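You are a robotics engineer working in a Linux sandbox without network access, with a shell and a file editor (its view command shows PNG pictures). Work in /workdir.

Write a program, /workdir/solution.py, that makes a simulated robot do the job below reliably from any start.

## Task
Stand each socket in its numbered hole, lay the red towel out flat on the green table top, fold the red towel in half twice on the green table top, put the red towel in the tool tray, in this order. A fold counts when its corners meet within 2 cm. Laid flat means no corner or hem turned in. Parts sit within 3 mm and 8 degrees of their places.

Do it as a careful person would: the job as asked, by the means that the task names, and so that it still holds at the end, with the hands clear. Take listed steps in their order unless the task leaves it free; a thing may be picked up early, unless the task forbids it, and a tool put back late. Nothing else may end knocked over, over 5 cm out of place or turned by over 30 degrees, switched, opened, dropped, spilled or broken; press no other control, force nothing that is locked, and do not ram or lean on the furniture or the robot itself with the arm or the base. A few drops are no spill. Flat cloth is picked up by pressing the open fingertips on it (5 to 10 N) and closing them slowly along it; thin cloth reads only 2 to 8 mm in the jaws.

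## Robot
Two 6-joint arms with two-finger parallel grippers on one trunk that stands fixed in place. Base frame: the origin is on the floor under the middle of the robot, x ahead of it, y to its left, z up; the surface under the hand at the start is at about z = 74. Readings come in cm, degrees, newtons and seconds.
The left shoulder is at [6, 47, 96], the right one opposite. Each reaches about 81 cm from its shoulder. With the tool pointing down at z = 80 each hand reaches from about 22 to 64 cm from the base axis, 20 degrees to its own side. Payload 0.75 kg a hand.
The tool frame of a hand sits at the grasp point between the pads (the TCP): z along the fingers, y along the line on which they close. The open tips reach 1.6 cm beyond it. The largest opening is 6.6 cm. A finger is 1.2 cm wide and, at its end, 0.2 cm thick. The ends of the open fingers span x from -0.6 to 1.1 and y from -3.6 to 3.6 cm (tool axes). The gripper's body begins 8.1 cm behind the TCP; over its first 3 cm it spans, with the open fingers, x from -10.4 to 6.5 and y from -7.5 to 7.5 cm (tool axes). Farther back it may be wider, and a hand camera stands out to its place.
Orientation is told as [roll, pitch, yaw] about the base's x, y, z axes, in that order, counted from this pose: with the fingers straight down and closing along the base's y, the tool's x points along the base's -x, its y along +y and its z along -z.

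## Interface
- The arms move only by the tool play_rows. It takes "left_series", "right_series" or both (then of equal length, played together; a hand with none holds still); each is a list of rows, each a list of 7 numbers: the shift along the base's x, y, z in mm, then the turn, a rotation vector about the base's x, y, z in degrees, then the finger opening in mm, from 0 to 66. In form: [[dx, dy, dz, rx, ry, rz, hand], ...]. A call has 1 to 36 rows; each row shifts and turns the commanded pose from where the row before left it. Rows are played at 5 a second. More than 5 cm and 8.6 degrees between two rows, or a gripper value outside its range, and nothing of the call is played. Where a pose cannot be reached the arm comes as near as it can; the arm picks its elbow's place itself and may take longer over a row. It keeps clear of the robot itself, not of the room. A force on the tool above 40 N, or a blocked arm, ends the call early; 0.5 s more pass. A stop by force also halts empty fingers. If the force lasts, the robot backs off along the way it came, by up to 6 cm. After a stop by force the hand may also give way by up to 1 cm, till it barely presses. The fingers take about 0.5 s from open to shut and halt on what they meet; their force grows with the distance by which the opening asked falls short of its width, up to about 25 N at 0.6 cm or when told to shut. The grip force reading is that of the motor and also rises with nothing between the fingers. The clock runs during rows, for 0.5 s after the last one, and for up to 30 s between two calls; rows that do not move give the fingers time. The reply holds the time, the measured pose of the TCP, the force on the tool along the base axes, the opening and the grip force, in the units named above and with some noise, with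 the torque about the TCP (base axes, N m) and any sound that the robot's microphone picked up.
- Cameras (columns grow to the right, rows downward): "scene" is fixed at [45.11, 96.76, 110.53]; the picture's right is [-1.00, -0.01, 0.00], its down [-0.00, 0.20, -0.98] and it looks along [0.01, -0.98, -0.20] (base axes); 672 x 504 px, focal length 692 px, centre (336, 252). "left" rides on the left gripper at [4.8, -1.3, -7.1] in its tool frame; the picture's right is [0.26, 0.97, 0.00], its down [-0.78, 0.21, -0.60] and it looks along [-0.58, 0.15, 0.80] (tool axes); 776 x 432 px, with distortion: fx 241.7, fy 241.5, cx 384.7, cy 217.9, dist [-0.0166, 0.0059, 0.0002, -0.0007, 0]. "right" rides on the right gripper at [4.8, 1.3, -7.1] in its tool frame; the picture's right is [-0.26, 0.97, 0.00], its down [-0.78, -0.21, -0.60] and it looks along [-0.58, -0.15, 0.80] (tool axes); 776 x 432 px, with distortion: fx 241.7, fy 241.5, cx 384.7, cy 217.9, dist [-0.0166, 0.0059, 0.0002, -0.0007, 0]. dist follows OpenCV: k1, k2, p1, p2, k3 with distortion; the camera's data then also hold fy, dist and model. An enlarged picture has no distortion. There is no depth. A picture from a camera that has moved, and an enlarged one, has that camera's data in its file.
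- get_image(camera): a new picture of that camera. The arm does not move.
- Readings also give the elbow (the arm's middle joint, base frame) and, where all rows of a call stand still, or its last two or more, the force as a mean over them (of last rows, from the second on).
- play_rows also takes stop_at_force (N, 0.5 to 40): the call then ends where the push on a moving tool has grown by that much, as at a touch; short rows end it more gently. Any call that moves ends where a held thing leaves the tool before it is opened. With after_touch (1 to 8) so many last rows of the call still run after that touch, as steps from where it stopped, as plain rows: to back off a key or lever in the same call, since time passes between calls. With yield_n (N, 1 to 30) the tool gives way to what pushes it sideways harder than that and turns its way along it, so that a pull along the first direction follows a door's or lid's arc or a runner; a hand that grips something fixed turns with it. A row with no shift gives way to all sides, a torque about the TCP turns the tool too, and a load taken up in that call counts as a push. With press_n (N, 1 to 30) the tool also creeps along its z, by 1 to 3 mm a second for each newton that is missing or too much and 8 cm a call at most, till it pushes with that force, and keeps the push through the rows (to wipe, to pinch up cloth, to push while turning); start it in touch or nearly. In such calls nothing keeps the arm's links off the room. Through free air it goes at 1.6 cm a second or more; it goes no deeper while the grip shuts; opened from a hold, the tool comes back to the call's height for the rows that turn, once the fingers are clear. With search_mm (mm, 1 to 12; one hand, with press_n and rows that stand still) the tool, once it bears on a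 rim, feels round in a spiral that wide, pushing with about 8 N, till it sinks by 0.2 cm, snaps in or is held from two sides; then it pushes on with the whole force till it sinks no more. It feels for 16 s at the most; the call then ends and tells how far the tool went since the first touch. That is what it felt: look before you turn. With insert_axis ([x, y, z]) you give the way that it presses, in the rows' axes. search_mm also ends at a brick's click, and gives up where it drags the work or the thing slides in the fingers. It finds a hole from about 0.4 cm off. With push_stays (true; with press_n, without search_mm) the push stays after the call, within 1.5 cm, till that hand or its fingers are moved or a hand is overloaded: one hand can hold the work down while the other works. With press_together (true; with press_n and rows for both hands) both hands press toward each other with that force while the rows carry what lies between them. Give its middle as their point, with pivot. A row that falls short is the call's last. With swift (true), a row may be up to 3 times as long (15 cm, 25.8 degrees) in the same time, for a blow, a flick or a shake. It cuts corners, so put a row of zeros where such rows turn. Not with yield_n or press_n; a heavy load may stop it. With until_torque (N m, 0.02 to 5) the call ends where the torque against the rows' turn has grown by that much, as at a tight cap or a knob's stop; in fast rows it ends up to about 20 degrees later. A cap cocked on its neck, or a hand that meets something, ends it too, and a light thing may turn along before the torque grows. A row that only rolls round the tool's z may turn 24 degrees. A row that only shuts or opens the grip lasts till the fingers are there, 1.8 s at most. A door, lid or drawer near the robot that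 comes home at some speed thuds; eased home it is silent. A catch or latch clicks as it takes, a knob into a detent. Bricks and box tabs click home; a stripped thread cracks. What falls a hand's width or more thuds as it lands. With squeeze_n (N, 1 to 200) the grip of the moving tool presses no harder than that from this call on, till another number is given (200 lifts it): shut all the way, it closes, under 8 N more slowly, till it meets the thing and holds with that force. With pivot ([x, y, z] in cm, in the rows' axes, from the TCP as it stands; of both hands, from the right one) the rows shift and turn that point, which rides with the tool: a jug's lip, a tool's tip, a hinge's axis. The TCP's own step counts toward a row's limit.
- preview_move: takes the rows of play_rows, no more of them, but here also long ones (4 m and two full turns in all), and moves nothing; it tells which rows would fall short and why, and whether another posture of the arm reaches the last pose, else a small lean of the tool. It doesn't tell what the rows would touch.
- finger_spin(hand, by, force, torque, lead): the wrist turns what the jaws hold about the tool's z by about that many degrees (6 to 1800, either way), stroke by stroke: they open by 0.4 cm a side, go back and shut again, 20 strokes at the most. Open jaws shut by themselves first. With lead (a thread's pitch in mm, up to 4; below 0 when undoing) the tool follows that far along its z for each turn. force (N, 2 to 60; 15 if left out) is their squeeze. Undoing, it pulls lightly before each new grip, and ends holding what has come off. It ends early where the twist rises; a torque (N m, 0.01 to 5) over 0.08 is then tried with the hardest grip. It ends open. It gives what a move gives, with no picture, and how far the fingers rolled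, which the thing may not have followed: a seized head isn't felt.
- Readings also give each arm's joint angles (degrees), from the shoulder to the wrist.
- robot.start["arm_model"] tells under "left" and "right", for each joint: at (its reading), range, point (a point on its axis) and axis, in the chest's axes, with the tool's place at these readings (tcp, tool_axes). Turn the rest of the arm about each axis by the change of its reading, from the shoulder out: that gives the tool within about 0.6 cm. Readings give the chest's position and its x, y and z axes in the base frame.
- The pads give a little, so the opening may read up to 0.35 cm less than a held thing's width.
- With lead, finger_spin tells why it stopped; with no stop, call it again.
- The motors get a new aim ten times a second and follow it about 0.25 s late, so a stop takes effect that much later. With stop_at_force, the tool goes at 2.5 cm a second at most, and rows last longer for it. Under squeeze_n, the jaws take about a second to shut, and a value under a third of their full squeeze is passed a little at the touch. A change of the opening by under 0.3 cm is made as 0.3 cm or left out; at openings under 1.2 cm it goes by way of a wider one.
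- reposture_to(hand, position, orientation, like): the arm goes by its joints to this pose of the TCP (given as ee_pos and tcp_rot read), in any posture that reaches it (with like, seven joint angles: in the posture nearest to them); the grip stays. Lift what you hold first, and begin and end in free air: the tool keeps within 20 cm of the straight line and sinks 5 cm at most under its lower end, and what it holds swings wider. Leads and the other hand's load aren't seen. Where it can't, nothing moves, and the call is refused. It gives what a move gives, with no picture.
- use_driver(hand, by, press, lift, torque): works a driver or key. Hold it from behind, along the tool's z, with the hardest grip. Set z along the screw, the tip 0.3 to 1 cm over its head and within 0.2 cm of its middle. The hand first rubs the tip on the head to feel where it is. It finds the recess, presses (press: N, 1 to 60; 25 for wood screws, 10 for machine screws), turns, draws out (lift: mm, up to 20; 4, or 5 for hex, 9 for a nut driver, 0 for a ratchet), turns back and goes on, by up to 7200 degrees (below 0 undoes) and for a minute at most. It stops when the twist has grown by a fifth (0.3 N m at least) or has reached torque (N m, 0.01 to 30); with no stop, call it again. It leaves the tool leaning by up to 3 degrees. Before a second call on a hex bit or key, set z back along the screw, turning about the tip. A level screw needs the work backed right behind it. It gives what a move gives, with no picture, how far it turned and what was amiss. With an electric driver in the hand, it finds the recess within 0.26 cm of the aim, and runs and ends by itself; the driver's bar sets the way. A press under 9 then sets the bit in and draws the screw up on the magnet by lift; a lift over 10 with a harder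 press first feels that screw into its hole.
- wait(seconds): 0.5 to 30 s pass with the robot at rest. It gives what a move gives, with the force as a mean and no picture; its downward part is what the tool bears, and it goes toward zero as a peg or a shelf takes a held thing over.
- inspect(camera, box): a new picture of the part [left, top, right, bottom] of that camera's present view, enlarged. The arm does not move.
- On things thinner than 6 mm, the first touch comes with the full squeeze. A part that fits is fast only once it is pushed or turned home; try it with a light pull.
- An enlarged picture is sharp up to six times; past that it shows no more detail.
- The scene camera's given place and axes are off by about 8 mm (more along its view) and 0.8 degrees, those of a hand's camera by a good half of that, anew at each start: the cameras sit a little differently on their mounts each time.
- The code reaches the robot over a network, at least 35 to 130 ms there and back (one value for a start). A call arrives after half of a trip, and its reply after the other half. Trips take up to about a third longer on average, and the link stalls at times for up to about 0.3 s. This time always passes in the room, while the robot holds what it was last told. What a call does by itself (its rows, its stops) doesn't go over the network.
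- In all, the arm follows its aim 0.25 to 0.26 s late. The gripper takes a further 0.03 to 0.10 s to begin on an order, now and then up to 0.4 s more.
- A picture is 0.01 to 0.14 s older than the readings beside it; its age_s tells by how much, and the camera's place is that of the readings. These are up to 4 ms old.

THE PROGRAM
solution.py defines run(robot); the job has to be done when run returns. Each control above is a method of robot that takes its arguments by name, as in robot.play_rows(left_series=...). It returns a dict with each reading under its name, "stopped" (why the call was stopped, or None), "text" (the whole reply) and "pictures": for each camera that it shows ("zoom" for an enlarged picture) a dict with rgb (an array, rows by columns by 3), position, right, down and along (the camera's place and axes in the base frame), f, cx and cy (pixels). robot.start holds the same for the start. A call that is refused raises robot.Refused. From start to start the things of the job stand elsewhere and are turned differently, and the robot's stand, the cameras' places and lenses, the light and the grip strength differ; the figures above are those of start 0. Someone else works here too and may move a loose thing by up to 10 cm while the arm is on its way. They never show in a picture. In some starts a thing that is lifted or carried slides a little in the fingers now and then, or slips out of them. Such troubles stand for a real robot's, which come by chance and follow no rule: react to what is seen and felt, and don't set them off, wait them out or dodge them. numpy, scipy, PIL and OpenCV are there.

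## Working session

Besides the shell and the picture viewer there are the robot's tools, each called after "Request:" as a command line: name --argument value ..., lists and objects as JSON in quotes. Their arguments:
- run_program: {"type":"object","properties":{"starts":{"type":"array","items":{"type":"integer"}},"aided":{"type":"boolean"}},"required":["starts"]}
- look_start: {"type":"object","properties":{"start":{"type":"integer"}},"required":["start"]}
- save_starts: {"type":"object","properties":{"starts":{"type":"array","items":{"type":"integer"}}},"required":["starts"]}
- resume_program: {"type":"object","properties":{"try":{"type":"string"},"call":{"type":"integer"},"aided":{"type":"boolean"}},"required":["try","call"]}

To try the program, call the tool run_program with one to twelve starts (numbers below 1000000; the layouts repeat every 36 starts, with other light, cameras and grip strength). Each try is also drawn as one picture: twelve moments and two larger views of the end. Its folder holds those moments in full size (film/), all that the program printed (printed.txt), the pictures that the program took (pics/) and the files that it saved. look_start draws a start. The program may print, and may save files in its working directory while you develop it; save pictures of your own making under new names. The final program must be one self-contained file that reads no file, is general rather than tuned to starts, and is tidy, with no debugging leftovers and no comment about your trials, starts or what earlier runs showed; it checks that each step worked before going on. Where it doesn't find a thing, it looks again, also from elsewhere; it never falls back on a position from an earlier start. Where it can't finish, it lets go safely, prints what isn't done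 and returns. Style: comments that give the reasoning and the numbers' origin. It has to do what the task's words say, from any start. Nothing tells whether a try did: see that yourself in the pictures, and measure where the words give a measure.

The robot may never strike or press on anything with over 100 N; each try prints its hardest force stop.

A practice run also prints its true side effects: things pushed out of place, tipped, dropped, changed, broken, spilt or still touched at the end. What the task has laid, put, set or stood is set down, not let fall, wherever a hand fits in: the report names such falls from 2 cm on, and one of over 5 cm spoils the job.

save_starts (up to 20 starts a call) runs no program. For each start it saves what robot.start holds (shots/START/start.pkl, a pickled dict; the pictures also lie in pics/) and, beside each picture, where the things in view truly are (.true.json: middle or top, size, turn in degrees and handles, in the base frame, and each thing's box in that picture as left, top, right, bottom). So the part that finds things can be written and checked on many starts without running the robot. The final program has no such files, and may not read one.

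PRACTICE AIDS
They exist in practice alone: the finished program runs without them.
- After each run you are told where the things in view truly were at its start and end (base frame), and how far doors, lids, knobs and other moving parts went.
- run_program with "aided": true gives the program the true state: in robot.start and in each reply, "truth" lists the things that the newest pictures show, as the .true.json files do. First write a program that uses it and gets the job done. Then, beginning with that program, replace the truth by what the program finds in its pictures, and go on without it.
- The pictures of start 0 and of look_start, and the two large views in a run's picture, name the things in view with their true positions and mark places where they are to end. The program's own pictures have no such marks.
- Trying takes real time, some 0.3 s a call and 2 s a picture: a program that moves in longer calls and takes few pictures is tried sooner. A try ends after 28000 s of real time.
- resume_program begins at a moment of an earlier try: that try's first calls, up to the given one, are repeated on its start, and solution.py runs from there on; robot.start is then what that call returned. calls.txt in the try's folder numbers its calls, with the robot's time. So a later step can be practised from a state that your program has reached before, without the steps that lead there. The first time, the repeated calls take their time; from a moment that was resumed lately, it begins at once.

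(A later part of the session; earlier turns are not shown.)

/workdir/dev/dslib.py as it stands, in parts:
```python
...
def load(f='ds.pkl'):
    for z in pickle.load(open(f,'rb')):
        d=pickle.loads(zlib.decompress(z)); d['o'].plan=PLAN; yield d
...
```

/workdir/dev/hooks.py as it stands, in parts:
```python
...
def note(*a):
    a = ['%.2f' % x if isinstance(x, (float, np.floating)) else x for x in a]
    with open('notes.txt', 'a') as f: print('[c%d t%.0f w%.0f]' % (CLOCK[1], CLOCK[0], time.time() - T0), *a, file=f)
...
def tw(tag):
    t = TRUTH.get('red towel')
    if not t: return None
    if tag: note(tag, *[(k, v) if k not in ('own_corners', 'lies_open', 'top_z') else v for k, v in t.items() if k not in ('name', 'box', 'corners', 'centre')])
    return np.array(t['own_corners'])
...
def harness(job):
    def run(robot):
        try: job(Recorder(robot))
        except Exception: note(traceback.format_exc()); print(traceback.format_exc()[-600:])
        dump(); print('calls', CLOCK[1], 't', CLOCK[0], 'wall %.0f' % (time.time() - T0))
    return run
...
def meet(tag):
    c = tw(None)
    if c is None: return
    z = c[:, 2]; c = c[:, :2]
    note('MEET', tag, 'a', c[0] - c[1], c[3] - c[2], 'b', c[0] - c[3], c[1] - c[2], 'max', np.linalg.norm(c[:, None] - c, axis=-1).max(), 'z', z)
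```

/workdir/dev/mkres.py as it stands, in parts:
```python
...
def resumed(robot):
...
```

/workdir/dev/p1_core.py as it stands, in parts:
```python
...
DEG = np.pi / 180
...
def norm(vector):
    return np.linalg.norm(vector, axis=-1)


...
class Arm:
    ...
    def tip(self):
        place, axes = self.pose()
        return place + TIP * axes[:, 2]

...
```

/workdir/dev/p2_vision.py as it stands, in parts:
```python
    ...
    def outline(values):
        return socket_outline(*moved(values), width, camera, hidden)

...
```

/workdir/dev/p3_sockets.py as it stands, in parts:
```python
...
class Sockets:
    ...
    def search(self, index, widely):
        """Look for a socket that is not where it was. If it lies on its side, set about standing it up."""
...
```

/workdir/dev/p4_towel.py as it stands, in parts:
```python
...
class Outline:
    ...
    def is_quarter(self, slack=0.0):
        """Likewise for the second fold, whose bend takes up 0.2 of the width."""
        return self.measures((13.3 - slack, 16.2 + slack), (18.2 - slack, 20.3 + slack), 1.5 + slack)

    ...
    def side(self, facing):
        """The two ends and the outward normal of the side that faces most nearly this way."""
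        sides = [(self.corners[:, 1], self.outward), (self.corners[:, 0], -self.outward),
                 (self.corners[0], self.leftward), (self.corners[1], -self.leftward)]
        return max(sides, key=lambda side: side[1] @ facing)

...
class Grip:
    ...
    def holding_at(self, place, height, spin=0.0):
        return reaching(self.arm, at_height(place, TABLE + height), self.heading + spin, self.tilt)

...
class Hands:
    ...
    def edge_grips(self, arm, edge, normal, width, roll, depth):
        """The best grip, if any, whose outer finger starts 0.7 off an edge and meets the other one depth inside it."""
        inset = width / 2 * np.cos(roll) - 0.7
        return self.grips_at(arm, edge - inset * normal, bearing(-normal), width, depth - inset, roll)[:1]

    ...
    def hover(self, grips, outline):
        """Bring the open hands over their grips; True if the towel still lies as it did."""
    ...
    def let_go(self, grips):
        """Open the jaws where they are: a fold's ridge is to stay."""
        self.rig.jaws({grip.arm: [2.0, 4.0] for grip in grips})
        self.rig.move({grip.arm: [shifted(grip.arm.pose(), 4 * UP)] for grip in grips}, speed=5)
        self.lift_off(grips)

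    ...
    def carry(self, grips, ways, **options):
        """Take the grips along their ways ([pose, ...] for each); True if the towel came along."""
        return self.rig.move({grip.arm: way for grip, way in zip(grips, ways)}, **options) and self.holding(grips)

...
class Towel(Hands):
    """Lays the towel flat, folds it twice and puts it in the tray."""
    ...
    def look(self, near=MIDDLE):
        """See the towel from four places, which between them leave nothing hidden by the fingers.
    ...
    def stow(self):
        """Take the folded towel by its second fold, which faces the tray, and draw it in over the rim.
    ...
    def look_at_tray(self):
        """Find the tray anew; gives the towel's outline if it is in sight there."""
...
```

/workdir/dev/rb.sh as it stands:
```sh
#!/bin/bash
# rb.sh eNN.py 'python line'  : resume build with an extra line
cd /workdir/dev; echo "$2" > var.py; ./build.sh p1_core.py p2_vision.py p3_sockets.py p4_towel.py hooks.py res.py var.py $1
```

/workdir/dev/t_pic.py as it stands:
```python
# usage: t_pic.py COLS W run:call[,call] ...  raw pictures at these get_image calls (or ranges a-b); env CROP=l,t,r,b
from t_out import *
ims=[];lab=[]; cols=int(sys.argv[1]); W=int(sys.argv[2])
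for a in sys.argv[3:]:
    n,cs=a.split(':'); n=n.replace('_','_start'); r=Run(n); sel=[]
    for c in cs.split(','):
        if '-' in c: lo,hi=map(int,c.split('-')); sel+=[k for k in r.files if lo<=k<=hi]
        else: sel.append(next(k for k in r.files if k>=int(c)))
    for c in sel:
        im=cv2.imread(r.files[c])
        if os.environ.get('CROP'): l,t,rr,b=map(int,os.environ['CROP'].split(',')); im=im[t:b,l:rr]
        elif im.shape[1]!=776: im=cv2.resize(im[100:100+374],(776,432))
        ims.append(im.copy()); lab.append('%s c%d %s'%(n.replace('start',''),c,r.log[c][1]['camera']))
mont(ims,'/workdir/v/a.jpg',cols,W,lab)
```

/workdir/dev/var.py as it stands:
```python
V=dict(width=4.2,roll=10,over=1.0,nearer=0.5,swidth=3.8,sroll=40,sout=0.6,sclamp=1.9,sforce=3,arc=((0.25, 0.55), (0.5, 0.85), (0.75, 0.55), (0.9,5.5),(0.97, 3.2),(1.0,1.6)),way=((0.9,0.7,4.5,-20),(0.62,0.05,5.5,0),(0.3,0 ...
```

```bash
cd /workdir/dev
python3 mkres.py 036_start131:284 036_start127:295 036_start126:357 036_start122:347 && cat > e26.py <<'E'
from p4_towel import *  # dev
from hooks import *  # dev

TRAYS = {'131': [38.6, -47.5, 1.57], '127': [39.2, -48.4, 1.57], '126': [41.3, -49, 1.52], '122': [38.6, -46.3, 1.62]}

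def job(robot):
    global BEND
    rig = resumed(robot)
    t = Towel(rig, np.array(TRAYS[rig.saved['name'][-3:]]), np.array([71, -38.2, 1.7, 76.6, 0, 0]))
    t.look(-2); meet('before')
    BEND = (V['width'], V['roll'] * DEG, V['clamp'])
    pinch = t.pinch
    t.pinch = lambda grips, force: pinch(grips, V['force'])
    t.stow()
    o = t.look_at_tray(); meet('stow')
    if o: note('OUT', o.depths, o.widths, o.dent)
    print(V); print(''.join(l.split('] ', 1)[1][:150].rstrip() + '\n' for l in open('notes.txt') if l.split()[3] in ('MEET', 'pinch', 'pinched', 'down', 'STOPPED', 'OUT')))

run = harness(job)
E
./rb.sh e26.py 'V=dict(width=5.8, roll=10, clamp=5.0, force=4)'
```

```text
036_start131:284 417.6 [[30.5, 10.6, 74.4], [30.8, 9.8, 75.2], [30.7, 11.5, 74.1], [30.5, 10.9, 74.2]]
036_start127:295 458.1 [[30.8, 10.3, 74.9], [31.2, 10.2, 75.0], [30.7, 11.1, 74.1], [30.4, 10.8, 74.2]]
036_start126:357 563.6 [[30.2, 9.4, 74.4], [30.4, 9.1, 74.6], [29.9, 9.9, 74.1], [29.3, 9.7, 74.2]]
036_start122:347 504.6 [[30.2, 11.0, 74.5], [30.4, 10.4, 74.9], [30.3, 11.4, 74.1], [30.0, 11.0, 74.3]]
2402 lines
```

Request:
resume_program --try "036_start131" --call 284 --aided true

```text
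start 131: the program ran to its end; ended at 460 s after 28 calls; force stops 0; side effects: none; picture: runs/037_start131/film.png
truly, at the start (base frame, cm): socket block middle [58.4, -51.8, 75.3], turned -81.0 degrees; thirteen millimetre socket middle [44.1, -54.0, 76.3], turned -89.0 degrees; seventeen millimetre socket middle [33.3, -38.7, 76.3], turned -89.0 degrees; nineteen millimetre socket middle [39.0, -46.6, 76.3], turned -89.0 degrees; twenty-two millimetre socket middle [33.6, -54.2, 76.3], turned -89.0 degrees; twenty-seven millimetre socket middle [43.8, -39.0, 76.3], turned -89.0 degrees; red towel middle [49.6, -16.8, 75.6], its own corners [[45.5, -17.1, 74.1], [45.3, -28.1, 77.6], [55.1, -27.3, 74.1], [55.7, -2.7, 74.1]], 31% lying open; green table top top [60.0, 7.7, 74.0], turned 90.0 degrees; tray top [39.0, -47.1, 74.4], turned -89.0 degrees; tool tray middle [39.0, -47.1, 75.1], turned -89.0 degrees
truly, at the end (base frame, cm): socket block middle [58.2, -50.5, 75.3], turned -80.0 degrees; thirteen millimetre socket middle [57.2, -40.8, 76.9], turned -31.0 degrees; seventeen millimetre socket middle [57.8, -44.8, 76.9], turned -168.0 degrees; nineteen millimetre socket middle [58.7, -49.2, 76.9], turned -41.0 degrees; twenty-two millimetre socket middle [59.6, -53.9, 76.9], turned -166.0 degrees; twenty-seven millimetre socket middle [60.6, -59.0, 76.9], turned -165.0 degrees; red towel middle [37.8, -47.2, 74.8], its own corners [[30.9, -38.9, 74.8], [31.0, -40.5, 75.4], [30.5, -37.1, 74.5], [30.4, -37.4, 74.6]], 27% lying open; green table top top [60.0, 7.7, 74.0], turned 90.0 degrees; tray top [39.0, -47.1, 74.4], turned -89.0 degrees; tool tray middle [39.0, -47.1, 75.1], turned -89.0 degrees; folded blue t-shirt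 middle [45.9, 60.3, 76.9], turned -89.0 degrees; folded blue t-shirt middle [47.6, 60.8, 74.9], turned -91.0 degrees
{'width': 5.8, 'roll': 10, 'clamp': 5.0, 'force': 4}
MEET before a [-0.3  0.8] [-0.2 -0.6] b [ 0.  -0.3] [ 0.1 -1.7] max 1.70 z [74.4 75.2 74.1 74.2]
pinch ('right', 0, 0, 0.89, 0.31, 26.0) 4 [(0.36, 11.7), (0.31, 26.0)]
pinched 77.30 [[31.2, 13.1, 74.5], [31.2, 11.6, 75.3], [31.3, 14.2, 74.1], [31.1, 13.7, 74.2]] 0.24
down 78.70 [[30.9, -38.9, 74.9], [31.0, -40.5, 75.4], [30.5, -37.1, 74.5], [30.4, -37.4, 74.6]] 0.24
MEET stow a [-0.1  1.6] [-0.1 -0.3] b [ 0.5 -1.5] [ 0.5 -3.4] max 3.44 z [74.8 75.4 74.5 74.6]
OUT [15.14 14.34] [20.73 20.78] 0.50

calls 28 t 459.5 wall 748
```

Request:
resume_program --try "036_start126" --call 357 --aided true

```text
start 126: the program ran to its end; ended at 604 s after 27 calls; force stops 0; side effects: none; picture: runs/038_start126/film.png
truly, at the start (base frame, cm): socket block middle [74.8, -36.4, 75.3], turned 146.0 degrees; thirteen millimetre socket middle [44.9, -55.5, 76.3], turned -92.0 degrees; seventeen millimetre socket middle [34.9, -39.7, 76.3], turned -92.0 degrees; nineteen millimetre socket middle [40.1, -47.9, 76.3], turned -92.0 degrees; twenty-two millimetre socket middle [34.4, -55.2, 76.3], turned -92.0 degrees; twenty-seven millimetre socket middle [45.4, -40.5, 76.3], turned -92.0 degrees; red towel middle [49.6, -22.7, 75.8], its own corners [[44.1, -19.0, 74.1], [38.8, -29.2, 75.4], [56.3, -28.1, 74.1], [60.0, -9.6, 74.1]], 32% lying open; green table top top [60.0, 7.7, 74.0], turned 90.0 degrees; tray top [40.1, -48.4, 74.4], turned -92.0 degrees; tool tray middle [40.1, -48.4, 75.1], turned -92.0 degrees
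truly, at the end (base frame, cm): socket block middle [74.4, -37.6, 75.3], turned 110.0 degrees; thirteen millimetre socket middle [76.9, -47.0, 76.9], turned -79.0 degrees; seventeen millimetre socket middle [75.5, -43.0, 76.9], turned -74.0 degrees; nineteen millimetre socket middle [74.2, -38.9, 76.9], turned -122.0 degrees; twenty-two millimetre socket middle [72.5, -34.4, 76.9], turned -96.0 degrees; twenty-seven millimetre socket middle [70.8, -29.4, 76.9], turned -145.0 degrees; red towel middle [39.5, -48.5, 74.8], its own corners [[32.9, -39.9, 74.8], [32.9, -41.3, 75.1], [32.3, -38.3, 74.5], [31.9, -38.3, 74.7]], 27% lying open; green table top top [60.0, 7.7, 74.0], turned 90.0 degrees; tray top [41.1, -48.4, 74.4], turned -93.0 degrees; tool tray middle [41.1, -48.4, 75.1], turned -93.0 degrees; folded blue t-shirt middle [45.9, 60.3, 76.9], turned -89.0 degrees; folded blue t-shirt middle [47.6, 60.8, 74.9], turned -91.0 degrees
{'width': 5.8, 'roll': 10, 'clamp': 5.0, 'force': 4}
MEET before a [-0.2  0.3] [-0.6 -0.2] b [ 0.9 -0.3] [ 0.5 -0.8] max 1.25 z [74.4 74.6 74.1 74.2]
pinch ('right', 1, 0, 0.32, 0.31, 26.8) 4 [(0.31, 26.8)]
pinched 77.60 [[30.2, 11.9, 74.4], [30.2, 10.5, 74.7], [30.0, 12.6, 74.1], [29.3, 12.5, 74.2]] 0.24
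down 79.70 [[32.9, -39.9, 74.8], [32.8, -41.4, 75.1], [32.3, -38.3, 74.5], [31.9, -38.3, 74.7]] 0.25
MEET stow a [0.  1.4] [-0.4  0. ] b [ 1.  -1.6] [ 0.6 -3. ] max 3.16 z [74.8 75.1 74.5 74.7]
OUT [15.21 14.41] [20.95 20.55] 0.40

calls 27 t 604.3 wall 980
```

```bash
cd /workdir/dev && ./rb.sh e26.py 'V=dict(width=5.8, roll=2, clamp=5.0, force=7)'
```

```text
2402 lines
```

Request:
resume_program --try "036_start126" --call 357 --aided true

```text
start 126: the program ran to its end; ended at 605 s after 27 calls; force stops 0; side effects: none; picture: runs/039_start126/film.png
truly, at the start (base frame, cm): socket block middle [74.8, -36.4, 75.3], turned 146.0 degrees; thirteen millimetre socket middle [44.9, -55.5, 76.3], turned -92.0 degrees; seventeen millimetre socket middle [34.9, -39.7, 76.3], turned -92.0 degrees; nineteen millimetre socket middle [40.1, -47.9, 76.3], turned -92.0 degrees; twenty-two millimetre socket middle [34.4, -55.2, 76.3], turned -92.0 degrees; twenty-seven millimetre socket middle [45.4, -40.5, 76.3], turned -92.0 degrees; red towel middle [49.6, -22.7, 75.8], its own corners [[44.1, -19.0, 74.1], [38.8, -29.2, 75.4], [56.3, -28.1, 74.1], [60.0, -9.6, 74.1]], 32% lying open; green table top top [60.0, 7.7, 74.0], turned 90.0 degrees; tray top [40.1, -48.4, 74.4], turned -92.0 degrees; tool tray middle [40.1, -48.4, 75.1], turned -92.0 degrees
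truly, at the end (base frame, cm): socket block middle [74.4, -37.6, 75.3], turned 110.0 degrees; thirteen millimetre socket middle [76.9, -47.0, 76.9], turned -79.0 degrees; seventeen millimetre socket middle [75.5, -43.0, 76.9], turned -74.0 degrees; nineteen millimetre socket middle [74.2, -38.9, 76.9], turned -122.0 degrees; twenty-two millimetre socket middle [72.5, -34.4, 76.9], turned -96.0 degrees; twenty-seven millimetre socket middle [70.8, -29.4, 76.9], turned -145.0 degrees; red towel middle [40.3, -48.0, 74.8], its own corners [[34.1, -39.1, 74.8], [34.0, -40.7, 75.1], [33.5, -37.3, 74.5], [33.1, -37.2, 74.7]], 27% lying open; green table top top [60.0, 7.7, 74.0], turned 90.0 degrees; tray top [41.1, -48.4, 74.4], turned -93.0 degrees; tool tray middle [41.1, -48.4, 75.1], turned -93.0 degrees; folded blue t-shirt middle [45.9, 60.3, 76.9], turned -89.0 degrees; folded blue t-shirt middle [47.6, 60.8, 74.9], turned -91.0 degrees
{'width': 5.8, 'roll': 2, 'clamp': 5.0, 'force': 7}
MEET before a [-0.2  0.3] [-0.6 -0.2] b [ 0.9 -0.3] [ 0.5 -0.8] max 1.25 z [74.4 74.6 74.1 74.2]
pinch ('right', 1, 0, 0.92, 0.75, 21.7) 7 [(0.75, 21.7)]
pinched 77.30 [[29.6, 10.6, 74.4], [29.7, 10.2, 74.6], [29.3, 11.2, 74.1], [28.6, 11.0, 74.2]] 0.24
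down 78.40 [[34.1, -39.1, 74.8], [33.9, -40.7, 75.1], [33.5, -37.3, 74.5], [33.1, -37.3, 74.7]] 0.25
MEET stow a [0.1 1.6] [-0.4  0.1] b [ 1.  -1.9] [ 0.5 -3.4] max 3.61 z [74.8 75.1 74.5 74.7]
OUT [15.32 14.24] [20.94 21.13] 0.53

calls 27 t 604.7 wall 88
```

```bash
cd /workdir/dev && cat > e27.py <<'E'
from p4_towel import *  # dev
from hooks import *  # dev

def job(robot):
    rig = resumed(robot); arm = rig.left
    t = Towel(rig, np.array([40, -48, 1.57]), np.array([71, -38.2, 1.7, 76.6, 0, 0]))
    t.look(-2); meet('before')
    for width, roll, clamp, force in V:
        ends, normal = t.outline.side((0, 1)); edge = ends.mean(0)
        grips = t.edge_grips(arm, edge, normal, width, roll * DEG, clamp); grip, = grips
        t.hover(grips, t.outline)
        if t.pinch(grips, force):
            t.carry(grips, [[grip.holding_at(arm.tip(), 2.5), grip.holding_at(edge - 2 * normal, 5.5)]], speed=7, rest=1)
            rig.look(arm); tw('up')
            t.carry(grips, [[grip.holding_at(edge + 2 * normal, 5.5), grip.holding_at(edge + 5 * normal, 1.8)]], speed=7, rest=1)
            rig.look(arm); tw('down')
        t.let_go(grips)
        t.look(5); meet('after')
        if not t.outline.is_quarter(2): break
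    print(V); print(''.join(l.split('] ', 1)[1][:150].rstrip() + '\n' for l in open('notes.txt') if l.split()[3] in ('MEET', 'pinch', 'pinched', 'STOPPED', 'OUTLINE')))

run = harness(job)
E
./rb.sh e27.py 'V=[(4.2,10,3.35,4)]*3'
```

```text
2405 lines
```

Request:
resume_program --try "036_start126" --call 357 --aided true

```text
start 126: the program ran to its end; ended at 669 s after 75 calls; force stops 0; side effects: none; picture: runs/040_start126/film.png
truly, at the start (base frame, cm): socket block middle [74.8, -36.4, 75.3], turned 146.0 degrees; thirteen millimetre socket middle [44.9, -55.5, 76.3], turned -92.0 degrees; seventeen millimetre socket middle [34.9, -39.7, 76.3], turned -92.0 degrees; nineteen millimetre socket middle [40.1, -47.9, 76.3], turned -92.0 degrees; twenty-two millimetre socket middle [34.4, -55.2, 76.3], turned -92.0 degrees; twenty-seven millimetre socket middle [45.4, -40.5, 76.3], turned -92.0 degrees; red towel middle [49.6, -22.7, 75.8], its own corners [[44.1, -19.0, 74.1], [38.8, -29.2, 75.4], [56.3, -28.1, 74.1], [60.0, -9.6, 74.1]], 32% lying open; green table top top [60.0, 7.7, 74.0], turned 90.0 degrees; tray top [40.1, -48.4, 74.4], turned -92.0 degrees; tool tray middle [40.1, -48.4, 75.1], turned -92.0 degrees
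truly, at the end (base frame, cm): socket block middle [74.4, -37.6, 75.3], turned 110.0 degrees; thirteen millimetre socket middle [76.9, -47.0, 76.9], turned -79.0 degrees; seventeen millimetre socket middle [75.5, -43.0, 76.9], turned -74.0 degrees; nineteen millimetre socket middle [74.2, -38.9, 76.9], turned -122.0 degrees; twenty-two millimetre socket middle [72.5, -34.4, 76.9], turned -96.0 degrees; twenty-seven millimetre socket middle [70.8, -29.4, 76.9], turned -145.0 degrees; red towel middle [34.8, 23.2, 74.4], its own corners [[27.8, 32.1, 74.4], [27.7, 31.9, 74.6], [27.4, 31.9, 74.1], [27.2, 32.3, 74.3]], 26% lying open; green table top top [60.0, 7.7, 74.0], turned 90.0 degrees; tray top [41.1, -48.4, 74.4], turned -93.0 degrees; folded blue t-shirt middle [45.9, 60.3, 76.9], turned -89.0 degrees; folded blue t-shirt middle [47.6, 60.8, 74.9], turned -91.0 degrees
[(4.2, 10, 3.35, 4), (4.2, 10, 3.35, 4), (4.2, 10, 3.35, 4)]
OUTLINE area 294 middle [37.61  0.1 ] [14.94 14.8 ] [19.72 19.86] 0.39 2
MEET before a [-0.2  0.3] [-0.6 -0.2] b [ 0.9 -0.3] [ 0.5 -0.8] max 1.25 z [74.4 74.6 74.1 74.2]
pinch ('left', 2, 0, 0.88, 0.39, 26.8) 4 [(0.6, 5.8), (0.51, 3.4), (0.39, 26.8)]
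pinched 76.70 [[30.5, 7.9, 75.5], [30.6, 7.6, 75.9], [31.4, 8.6, 74.1], [30.0, 8.5, 74.9]] 0.25
OUTLINE area 294 middle [37.19  7.32] [15.08 14.69] [19.58 19.91] 0.47 2
MEET after a [0.  0.3] [-0.9  0. ] b [ 0.7 -0.4] [-0.2 -0.7] max 0.99 z [74.4 74.6 74.1 74.2]
pinch ('left', 2, 0, 0.77, 0.35, 27.1) 4 [(0.35, 27.1)]
pinched 76.70 [[30.0, 14.9, 76.1], [30.1, 14.6, 76.6], [30.3, 16.0, 74.1], [29.5, 15.8, 75.0]] 0.26
OUTLINE area 294 middle [36.55 15.2 ] [14.89 14.91] [19.8  19.63] 0.33 2
MEET after a [0.1 0.3] [-0.3  0.3] b [ 0.6 -0.2] [ 0.2 -0.2] max 0.71 z [74.4 74.6 74.1 74.3]
pinch ('left', 3, 0, 0.63, 0.32, 27.2) 4 [(0.48, 4.7), (0.32, 27.2)]
pinched 76.50 [[29.5, 23.0, 75.7], [29.5, 22.9, 76.1], [29.3, 23.5, 74.1], [28.9, 23.7, 75.0]] 0.26
OUTLINE area 297 middle [35.74 22.79] [14.8  15.06] [20.28 19.63] 0.49 2
OUTLINE area 291 middle [35.79 22.9 ] [15.01 15.07] [18.39 20.26] 0.63 2
MEET after a [0.1 0.2] [-0.2  0.4] b [ 0.6 -0.2] [0.3 0. ] max 0.64 z [74.4 74.6 74.1 74.3]

calls 75 t 668.6 wall 238
```

Request:
resume_program --try "036_start131" --call 284 --aided true

```text
start 131: the program ran to its end; ended at 515 s after 75 calls; force stops 0; side effects: none; picture: runs/041_start131/film.png
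truly, at the start (base frame, cm): socket block middle [58.4, -51.8, 75.3], turned -81.0 degrees; thirteen millimetre socket middle [44.1, -54.0, 76.3], turned -89.0 degrees; seventeen millimetre socket middle [33.3, -38.7, 76.3], turned -89.0 degrees; nineteen millimetre socket middle [39.0, -46.6, 76.3], turned -89.0 degrees; twenty-two millimetre socket middle [33.6, -54.2, 76.3], turned -89.0 degrees; twenty-seven millimetre socket middle [43.8, -39.0, 76.3], turned -89.0 degrees; red towel middle [49.6, -16.8, 75.6], its own corners [[45.5, -17.1, 74.1], [45.3, -28.1, 77.6], [55.1, -27.3, 74.1], [55.7, -2.7, 74.1]], 31% lying open; green table top top [60.0, 7.7, 74.0], turned 90.0 degrees; tray top [39.0, -47.1, 74.4], turned -89.0 degrees; tool tray middle [39.0, -47.1, 75.1], turned -89.0 degrees
truly, at the end (base frame, cm): socket block middle [58.2, -50.5, 75.3], turned -80.0 degrees; thirteen millimetre socket middle [57.2, -40.8, 76.9], turned -31.0 degrees; seventeen millimetre socket middle [57.8, -44.8, 76.9], turned -168.0 degrees; nineteen millimetre socket middle [58.7, -49.2, 76.9], turned -41.0 degrees; twenty-two millimetre socket middle [59.6, -53.9, 76.9], turned -166.0 degrees; twenty-seven millimetre socket middle [60.6, -59.0, 76.9], turned -165.0 degrees; red towel middle [37.7, 24.9, 74.4], its own corners [[29.8, 33.2, 74.3], [29.9, 32.9, 75.2], [30.5, 33.8, 74.1], [29.9, 33.5, 74.1]], 26% lying open; green table top top [60.0, 7.7, 74.0], turned 90.0 degrees; tray top [39.0, -47.1, 74.4], turned -89.0 degrees; folded blue t-shirt middle [45.9, 60.3, 76.9], turned -89.0 degrees; folded blue t-shirt middle [47.6, 60.8, 74.9], turned -91.0 degrees
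[(4.2, 10, 3.35, 4), (4.2, 10, 3.35, 4), (4.2, 10, 3.35, 4)]
OUTLINE area 287 middle [37.28  1.27] [14.61 14.82] [19.55 19.54] 0.63 2
MEET before a [-0.3  0.8] [-0.2 -0.6] b [ 0.  -0.3] [ 0.1 -1.7] max 1.70 z [74.4 75.2 74.1 74.2]
pinch ('left', 0, 0, 0.77, 0.38, 25.8) 4 [(0.5, 8.2), (0.38, 25.8)]
pinched 77.20 [[31.3, 8.4, 77.1], [31.6, 8.1, 77.2], [31.5, 9.6, 76.0], [31.0, 9.3, 75.8]] 0.25
OUTLINE area 285 middle [37.    8.59] [14.54 14.77] [19.42 19.56] 0.44 2
MEET after a [-0.3  0.3] [-0.4 -0.4] b [ 0.  -0.3] [-0.1 -1. ] max 1.00 z [74.4 75.1 74.1 74.2]
pinch ('left', -1, 0, 0.74, 0.41, 25.8) 4 [(0.55, 6.4), (0.41, 25.8)]
pinched 77.10 [[30.7, 16.3, 76.0], [31.0, 15.5, 76.8], [31.7, 17.4, 74.1], [30.8, 16.7, 75.3]] 0.25
OUTLINE area 286 middle [37.34 16.41] [14.57 14.9 ] [19.56 19.47] 0.49 2
MEET after a [-0.1  0.3] [-0.5 -0.3] b [-0.1 -0.3] [-0.5 -0.9] max 1.03 z [74.3 75.3 74.1 74.1]
pinch ('left', 1, 0, 0.77, 0.41, 26.1) 4 [(0.58, 6.7), (0.41, 26.1)]
pinched 76.60 [[30.7, 24.3, 75.6], [31.0, 23.7, 76.4], [32.0, 25.2, 74.1], [30.9, 24.8, 74.9]] 0.25
OUTLINE area 288 middle [37.87 24.52] [14.57 14.88] [19.76 19.56] 0.65 2
OUTLINE area 287 middle [37.93 24.54] [14.58 14.96] [19.3  19.68] 0.24 2
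MEET after a [-0.1  0.3] [-0.6 -0.3] b [-0.1 -0.3] [-0.6 -0.9] max 1.08 z [74.3 75.2 74.1 74.1]

calls 75 t 514.5 wall 238
```

```bash
cd /workdir/dev && python3 t_pic.py 4 480 040_126:11-20 040_126:32-42 041_131:11-20 041_131:32-42 | tail -2
```

```text
(no output)
```

View /workdir/v/a.jpg

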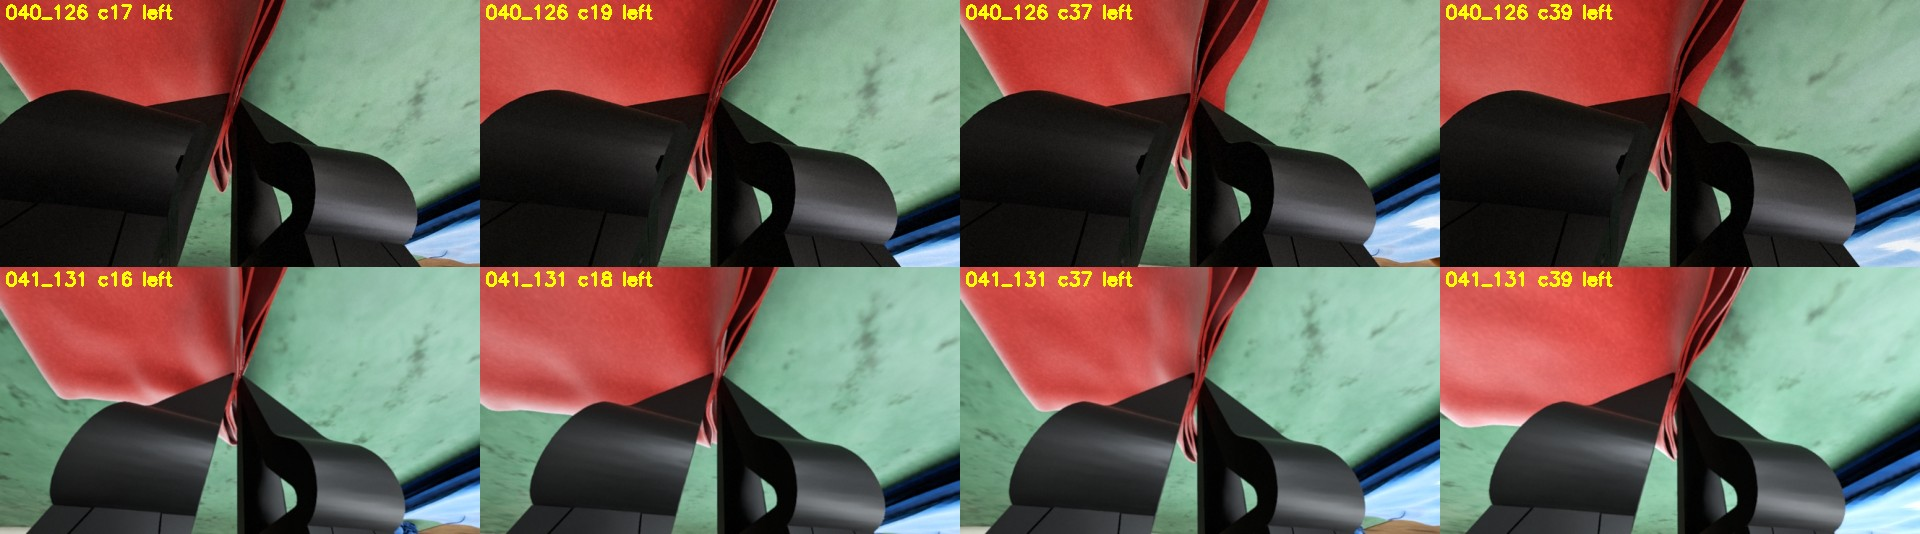

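```bash
cd /workdir/dev
python3 - <<'E'
import re,glob,ast,numpy as np
np.set_printoptions(precision=1,suppress=True,linewidth=200)
for p in sorted(glob.glob('/workdir/runs/036_*')):
    L=open(p+'/notes.txt').read().split('\n')
    for i,l in enumerate(L):
        if 'OUTLINE area' in l and int(l.split()[5])>1095:
            s=L[i+1].split('] ',1)[1]; c=np.array(ast.literal_eval(re.search(r'\[\[.*\]\]',s).group(0)))
            d=np.linalg.norm((c-np.roll(c,-1,0))[:,:2],axis=1)
            print(p[-3:],l.split()[0],re.sub(r'\s+',' ',l.split('area')[1]),'| top',s.split()[1],'open',s.split()[-1],'sides',d,'z',c[:,2]-74,'FLAT' if 'FLAT' in L[i+2] else '')
E
```

```text
120 [c213  1141 middle [42.88 -0.51] [29.08 29.01] [39.5 39.08] 0.54 0 | top 75.00 open 0.98 sides [29.1 39.1 28.6 38.8] z [0.9 0.5 0.1 0.5] 
120 [c241  1137 middle [44.76 0.1 ] [28.99 28.86] [39.64 39.03] 0.69 0 | top 75.40 open 0.98 sides [29.5 39.2 28.6 38.9] z [0.3 0.5 0.1 0.6] FLAT
120 [c374  1122 middle [41.62 3.99] [28.56 29.48] [40.01 38.53] 1.92 None | top 76.50 open 0.95 sides [27.3 38.9 28.  36.1] z [0.6 0.8 0.2 2.5] 
120 [c402  1138 middle [43.08 0.91] [28.85 29.39] [39.34 39.29] 1.93 None | top 76.50 open 0.99 sides [28.6 39.2 28.  36.5] z [0.6 0.5 0.1 2.5] 
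120 [c430  1108 middle [43.14 1.12] [29.5 28.13] [38.1 39.37] 2.09 None | top 76.50 open 0.97 sides [29.2 37.6 26.1 37.3] z [0.5 0.5 0.5 2.5] 
120 [c514  1153 middle [46.05 1.35] [38.83 39.31] [29.6 29.49] 0.63 None | top 75.60 open 0.99 sides [29.1 39.1 28.8 38.6] z [0.2 0.7 0.6 1.6] 
121 [c280  1119 middle [42.46 1.57] [29.01 28.81] [39.41 38.43] 1.72 None | top 75.70 open 0.96 sides [29.4 38.4 25.5 37.4] z [0.1 0.5 0.1 0.1] 
121 [c308  1152 middle [43.05 1.07] [29.25 29.26] [39.13 39.68] 1.77 None | top 74.70 open 1.00 sides [29.5 39.  27.7 37.6] z [0.2 0.5 0.1 0.1] 
121 [c336  1160 middle [41.62 0.21] [29.38 29.31] [39.61 39.6 ] 1.78 None | top 74.70 open 0.99 sides [29.4 39.6 27.9 37.5] z [0.2 0.6 0.1 0.1] 
121 [c356  1106 middle [38.22 -9.81] [28.91 27.39] [39.09 39.65] 1.91 None | top 75.80 open 0.98 sides [28.6 37.7 27.1 37.6] z [ 0.2 -2.3  0.1  0.1] 
121 [c411  1127 middle [41.4 1.56] [29.16 28.51] [39.53 38.99] 1.42 None | top 75.30 open 0.98 sides [29.4 38.7 26.5 37.3] z [0.2 0.6 0.1 0.1] 
121 [c439  1146 middle [41.52 0.23] [29.15 29.2 ] [39.8 39.03] 1.52 None | top 74.60 open 0.98 sides [29.3 39.3 27.7 37.3] z [0.1 0.6 0.1 0.1] 
121 [c467  1156 middle [43.34 1.18] [29.37 29.26] [39.49 39.41] 0.67 0 | top 75.10 open 1.00 sides [29.6 39.2 28.7 38.8] z [0.1 0.6 0.1 0.1] FLAT
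122 [c268  1126 middle [41.77 0.36] [29.45 28.49] [38.42 39.43] 0.68 0 | top 75.50 open 0.97 sides [28.3 38.9 29.1 39.2] z [0.1 0.3 0.2 0.1] 
122 [c296  1163 middle [42.89 0.25] [29.34 29.42] [39.23 39.98] 0.54 0 | top 74.90 open 1.00 sides [29.5 39.2 29.3 39.3] z [0.1 0.4 0.3 0.1] FLAT
123 [c273  1148 middle [43.08 0.26] [29.26 29.27] [39.3 39.36] 0.46 0 | top 74.80 open 0.99 sides [28.9 39.  29.7 38.6] z [0.1 0.1 0.5 0.1] FLAT
123 [c510  1102 middle [43.12 1.41] [28.68 28.91] [38.15 39.23] 2.32 None | top 75.80 open 0.95 sides [29.3 35.7 27.5 36.5] z [0.4 0.4 0.1 0.1] 
124 [c250  1099 middle [42.6 -0.23] [28.19 28.51] [39.3 38.12] 0.84 None | top 76.10 open 0.95 sides [29.3 36.4 29.  39.1] z [0.3 0.4 0.7 0.1] 
124 [c278  1133 middle [42.26 0.36] [29.06 28.81] [39.46 38.88] 0.69 0 | top 74.80 open 0.97 sides [29.2 38.5 29.5 38.8] z [0.4 0.3 0.1 0.1] 
124 [c306  1127 middle [43.91 1.54] [29.03 28.66] [38.63 40.05] 1.07 0 | top 75.00 open 0.99 sides [28.4 38.5 29.2 38.5] z [0.5 0.2 0.6 0.1] 
124 [c334  1142 middle [42.22 0.4 ] [29.18 29.05] [39.68 39.11] 0.65 0 | top 74.90 open 0.97 sides [28.8 38.4 29.4 39.4] z [0.2 0.2 0.6 0.1] 
124 [c363  1105 middle [45.48 3.82] [28.27 29.41] [39.38 38.01] 1.63 None | top 75.80 open 0.95 sides [28.8 34.9 28.3 39.4] z [0.2 0.2 0.1 0.1] 
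124 [c391  1136 middle [42.53 -0.12] [29.14 28.88] [39.53 38.94] 0.60 0 | top 74.90 open 0.98 sides [28.9 38.4 29.5 38.9] z [0.3 0.2 0.2 0.1] FLAT
125 [c290  1140 middle [42.65 -0.5 ] [29.1 28.98] [39.6 38.97] 0.48 0 | top 74.80 open 0.99 sides [29.5 38.7 29.3 38.9] z [0.1 0.1 0.1 0.2] 
125 [c317  1162 middle [44.09 0.83] [29.31 29.3 ] [39.45 39.81] 0.32 0 | top 74.50 open 1.00 sides [29.5 39.6 29.7 39. ] z [0.1 0.3 0.2 0.1] FLAT
126 [c304  1159 middle [44.56 2.05] [29.4 29.32] [39.25 39.86] 0.57 0 | top 74.90 open 1.00 sides [29.  39.3 29.4 38.8] z [0.1 0.4 0.1 0.3] FLAT
127 [c244  1157 middle [43.43 1.76] [29.57 29.23] [39.28 39.57] 0.46 0 | top 75.00 open 0.99 sides [29.2 38.9 29.6 38.8] z [0.1 0.1 0.3 0.1] FLAT
128 [c244  1131 middle [43.15 1.63] [28.27 29.28] [39.01 39.47] 0.83 0 | top 74.80 open 0.98 sides [29.2 38.5 29.3 38.7] z [0.1 0.1 0.1 0.1] 
128 [c272  1147 middle [42.21 3.07] [28.94 29.49] [39.43 39.25] 1.04 0 | top 75.00 open 0.99 sides [28.9 38.5 29.7 38.8] z [0.1 0.1 0.1 0.1] 
128 [c300  1148 middle [43.3 1.81] [29.25 28.83] [39.6 39.6] 1.10 0 | top 75.00 open 1.00 sides [29.3 38.5 29.2 39.2] z [0.1 0.1 0.1 0.1] 
128 [c328  1159 middle [42.33 1.42] [29.28 29.33] [39.81 39.44] 0.67 0 | top 74.90 open 1.00 sides [29.3 38.8 29.5 39.4] z [0.1 0.1 0.1 0.1] FLAT
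129 [c277  1150 middle [42.68 0.63] [29.43 29.05] [39.32 39.63] 0.91 0 | top 74.70 open 1.00 sides [29.2 38.6 29.4 38.6] z [0.2 0.1 0.2 0.1] FLAT
129 [c525  1157 middle [43.14 0.8 ] [29.24 29.53] [39.38 39.49] 0.95 0 | top 76.00 open 1.00 sides [29.3 39.2 29.  38.1] z [0.1 0.1 0.4 2. ] FLAT
130 [c243  1123 middle [42.73 0.31] [28.87 28.89] [38.9 39.05] 1.12 0 | top 74.80 open 0.98 sides [29.5 37.9 28.9 39.4] z [0.1 0.4 0.1 0.1] 
130 [c270  1132 middle [44.12 0.2 ] [29.05 28.82] [38.75 39.58] 0.51 0 | top 74.80 open 0.98 sides [29.7 38.  29.2 39.2] z [0.1 0.4 0.1 0.1] 
130 [c298  1147 middle [43.19 0.74] [29.24 29.22] [39.33 39.31] 0.51 0 | top 74.60 open 0.98 sides [29.7 39.3 29.6 38.8] z [0.1 0.4 0.1 0.1] 
130 [c326  1137 middle [44.02 2.73] [28.82 29.34] [39.59 38.76] 0.48 0 | top 75.40 open 0.98 sides [28.6 39.4 29.5 38.5] z [0.1 0.5 0.1 0.1] FLAT
131 [c231  1143 middle [43.31 -0.31] [29.42 29. ] [38.94 39.61] 0.76 0 | top 75.10 open 0.99 sides [28.8 39.3 29.1 38.2] z [1.1 0.3 0.1 0.1] FLAT
```

```bash
cd /workdir/dev && grep -e slide -e 'slid to' -e PLACE -e 'SOCKETS DONE' -e STOPPED -e hooked ../runs/036_start126/notes.txt | sed 's/ w[0-9]*\]/]/; s/  */ /g' | cut -c1-170 | head -40; python3 - <<'E'
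import pickle,glob,numpy as np
for p in sorted(glob.glob('/workdir/runs/036_*')+glob.glob('/workdir/runs/028_*')+glob.glob('/workdir/runs/021_*')):
    log=pickle.load(open(p+'/log.pkl','rb')); seq=[]
    for k,(n,a,r) in enumerate(log):
        t=[t for t in r.get('truth',[]) if t['name']=='socket block']
        if t:
            t=t[0]; v=np.array([*t['centre'][:2],t[[x for x in t if 'turn' in x or 'yaw' in x][0]]])
            if not seq or np.abs(v-seq[-1][1]).max()>2.5: seq.append((k,v))
    last=v
    print(p[-12:],'moved %.1f turned %d'%(np.linalg.norm(last[:2]-seq[0][1][:2]),(last[2]-seq[0][1][2]+180)%360-180),' '.join('%d:%d,%d,%d'%(k,*v) for k,v in seq)[:150])
E
```

```text
[c18 t24] slide 2 [-9.9 -9.9] from [ 75.1 -37.12 2.54 76.5 0. -0. ] tilts [35, 20, 15, 15]
[c20 t33] slide look [ 74.94 -37.04 2.55 76.42 0. -0. ] 76.92
[c22 t36] hooked [ 76.37 -38.16 75.48] [-0.03 -0.01 -0.08]
[c29 t47] slid to [ 65.38 -46.98 2.38 76.43 0. -0. ]
[c29 t47] PLACE 0 [20, 20] [-50, -10] R 66.38
[c50 t72] PLACE 1 [15, 15] [-40, 0] R 62.95
[c76 t103] slide 2 [8.9 8.78] from [ 65.13 -46.96 2.37 76.4 0. 0. ] tilts [15, 15, 20, 35]
[c78 t105] slide look [ 65.06 -46.95 2.37 76.41 0. -0. ] 59.83
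[c80 t108] hooked [ 65.7 -48.19 75.39] [ 0.01 -0.07 0.01]
[c87 t119] slid to [ 74.98 -38.2 1.88 76.45 0. 0. ]
[c87 t119] PLACE 2 [30, 30] [40, 10] R 69.08
[c105 t142] PLACE 3 [25, 25] [-70, 10] R 68.18
[c113 t153] STOPPED stopped in row 5 (right hand): the held thing left the tool; the commanded pose is now the measured one
[c113 t153] NOT PLACED 3 0.00 {'name': 'twenty-two millimetre socket', 'centre': [30.9, -58.1, 75.9], 'size': [3.1, 3.1, 3.8], 'yaw': -100.0, 'tilt': 90, 'foot_top_z': [7
[c189 t292] PLACE 3 [25, 25] [50, 10] R 68.18
[c208 t317] PLACE 4 [25, 25] [59, 10] R 67.36
[c227 t342] SOCKETS DONE astray [0.47 1.09]
/021_start38 moved 0.2 turned 0 0:64,-48,-59
/021_start41 moved 0.4 turned 1 0:71,-38,97
/021_start44 moved 0.4 turned 0 0:69,-48,-57
/021_start47 moved 2.1 turned -3 0:76,-42,139 24:70,-41,140 25:67,-40,141 74:74,-41,135
/021_start50 moved 2.4 turned 1 0:74,-42,28 23:71,-43,29 24:68,-45,29 25:65,-47,30 92:68,-45,30 93:72,-43,30
/021_start52 moved 2.7 turned -2 0:75,-50,-178 23:72,-50,-179 24:68,-50,-179 25:64,-50,-180 44:63,-50,180 72:67,-50,-180 73:72,-50,-180
/021_start54 moved 2.7 turned -1 0:74,-36,146
/021_start55 moved 2.4 turned 1 0:71,-43,35 24:66,-43,37 76:69,-43,36
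/021_start56 moved 1.8 turned 2 0:68,-49,-53
/021_start57 moved 3.1 turned 2 0:74,-46,-56 23:71,-46,-54 24:67,-46,-52 64:72,-46,-55
/021_start71 moved 0.4 turned 1 0:70,-40,-79
/021_start72 moved 2.7 turned 13 0:77,-44,77 23:73,-44,74 24:70,-44,71 87:71,-44,79 88:75,-44,92
028_start108 moved 1.7 turned 21 0:77,-44,77 23:73,-44,75 24:69,-44,73 79:71,-44,84 80:76,-44,99
028_start109 moved 0.3 turned 1 0:65,-42,-29
028_start110 moved 0.2 turned 0 0:64,-48,-59
028_start111 moved 2.3 turned 3 0:72,-42,158 23:68,-42,159 24:64,-42,159 51:67,-42,160 52:70,-42,160
028_start112 moved 0.8 turned 0 0:73,-40,-86
028_start113 moved 0.2 turned 1 0:71,-38,97
028_start114 moved 1.6 turned 19 0:74,-44,-121 23:71,-44,-122 24:66,-44,-120 75:69,-44,-113 76:73,-44,-101
028_start115 moved 1.8 turned -3 0:70,-50,-9 23:67,-46,-9 24:64,-43,-8 56:70,-48,-13
028_start116 moved 0.0 turned 0 0:69,-48,-57
028_start117 moved 0.7 turned -1 0:66,-45,101
028_start118 moved 0.2 turned 0 0:60,-48,83
028_start119 moved 1.0 turned 0 0:76,-42,139 23:73,-42,141 24:69,-42,143 25:65,-42,143 76:69,-42,142 77:75,-42,138
036_start120 moved 0.4 turned -1 0:71,-37,-97
036_start121 moved 2.1 turned -3 0:76,-41,9 23:73,-42,11 24:68,-45,12 25:64,-47,12 86:71,-44,8 87:75,-42,6
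036_start122 moved 1.4 turned 7 0:74,-42,28 23:71,-42,29 24:68,-42,29 25:64,-42,29 90:68,-42,31 91:73,-42,35
036_start123 moved 0.4 turned 0 0:72,-38,86
036_start124 moved 1.6 turned 0 0:75,-50,-178 23:72,-50,-178 24:67,-50,-180 25:63,-50,-180 45:62,-50,180 76:65,-50,-179 77:69,-50,-179 78:73,-50,-178
036_start125 moved 2.3 turned 5 0:77,-43,27 23:73,-44,25 24:68,-44,24 25:64,-44,23 120:67,-43,26 121:72,-43,29 122:75,-43,32
036_start126 moved 1.3 turned -36 0:74,-36,146 23:71,-39,144 24:68,-42,140 25:65,-46,137 81:67,-43,128 82:71,-40,117 83:74,-37,108
036_start127 moved 2.3 turned -1 0:71,-43,35 23:68,-45,35 24:65,-47,35 54:70,-44,34
036_start128 moved 0.2 turned 0 0:68,-49,-53
036_start129 moved 2.8 turned 3 0:74,-46,-56 23:70,-46,-54 24:67,-46,-53 55:73,-46,-54
036_start130 moved 0.3 turned 0 0:69,-37,-101
036_start131 moved 1.3 turned 1 0:58,-51,-81 23:59,-48,-81
```

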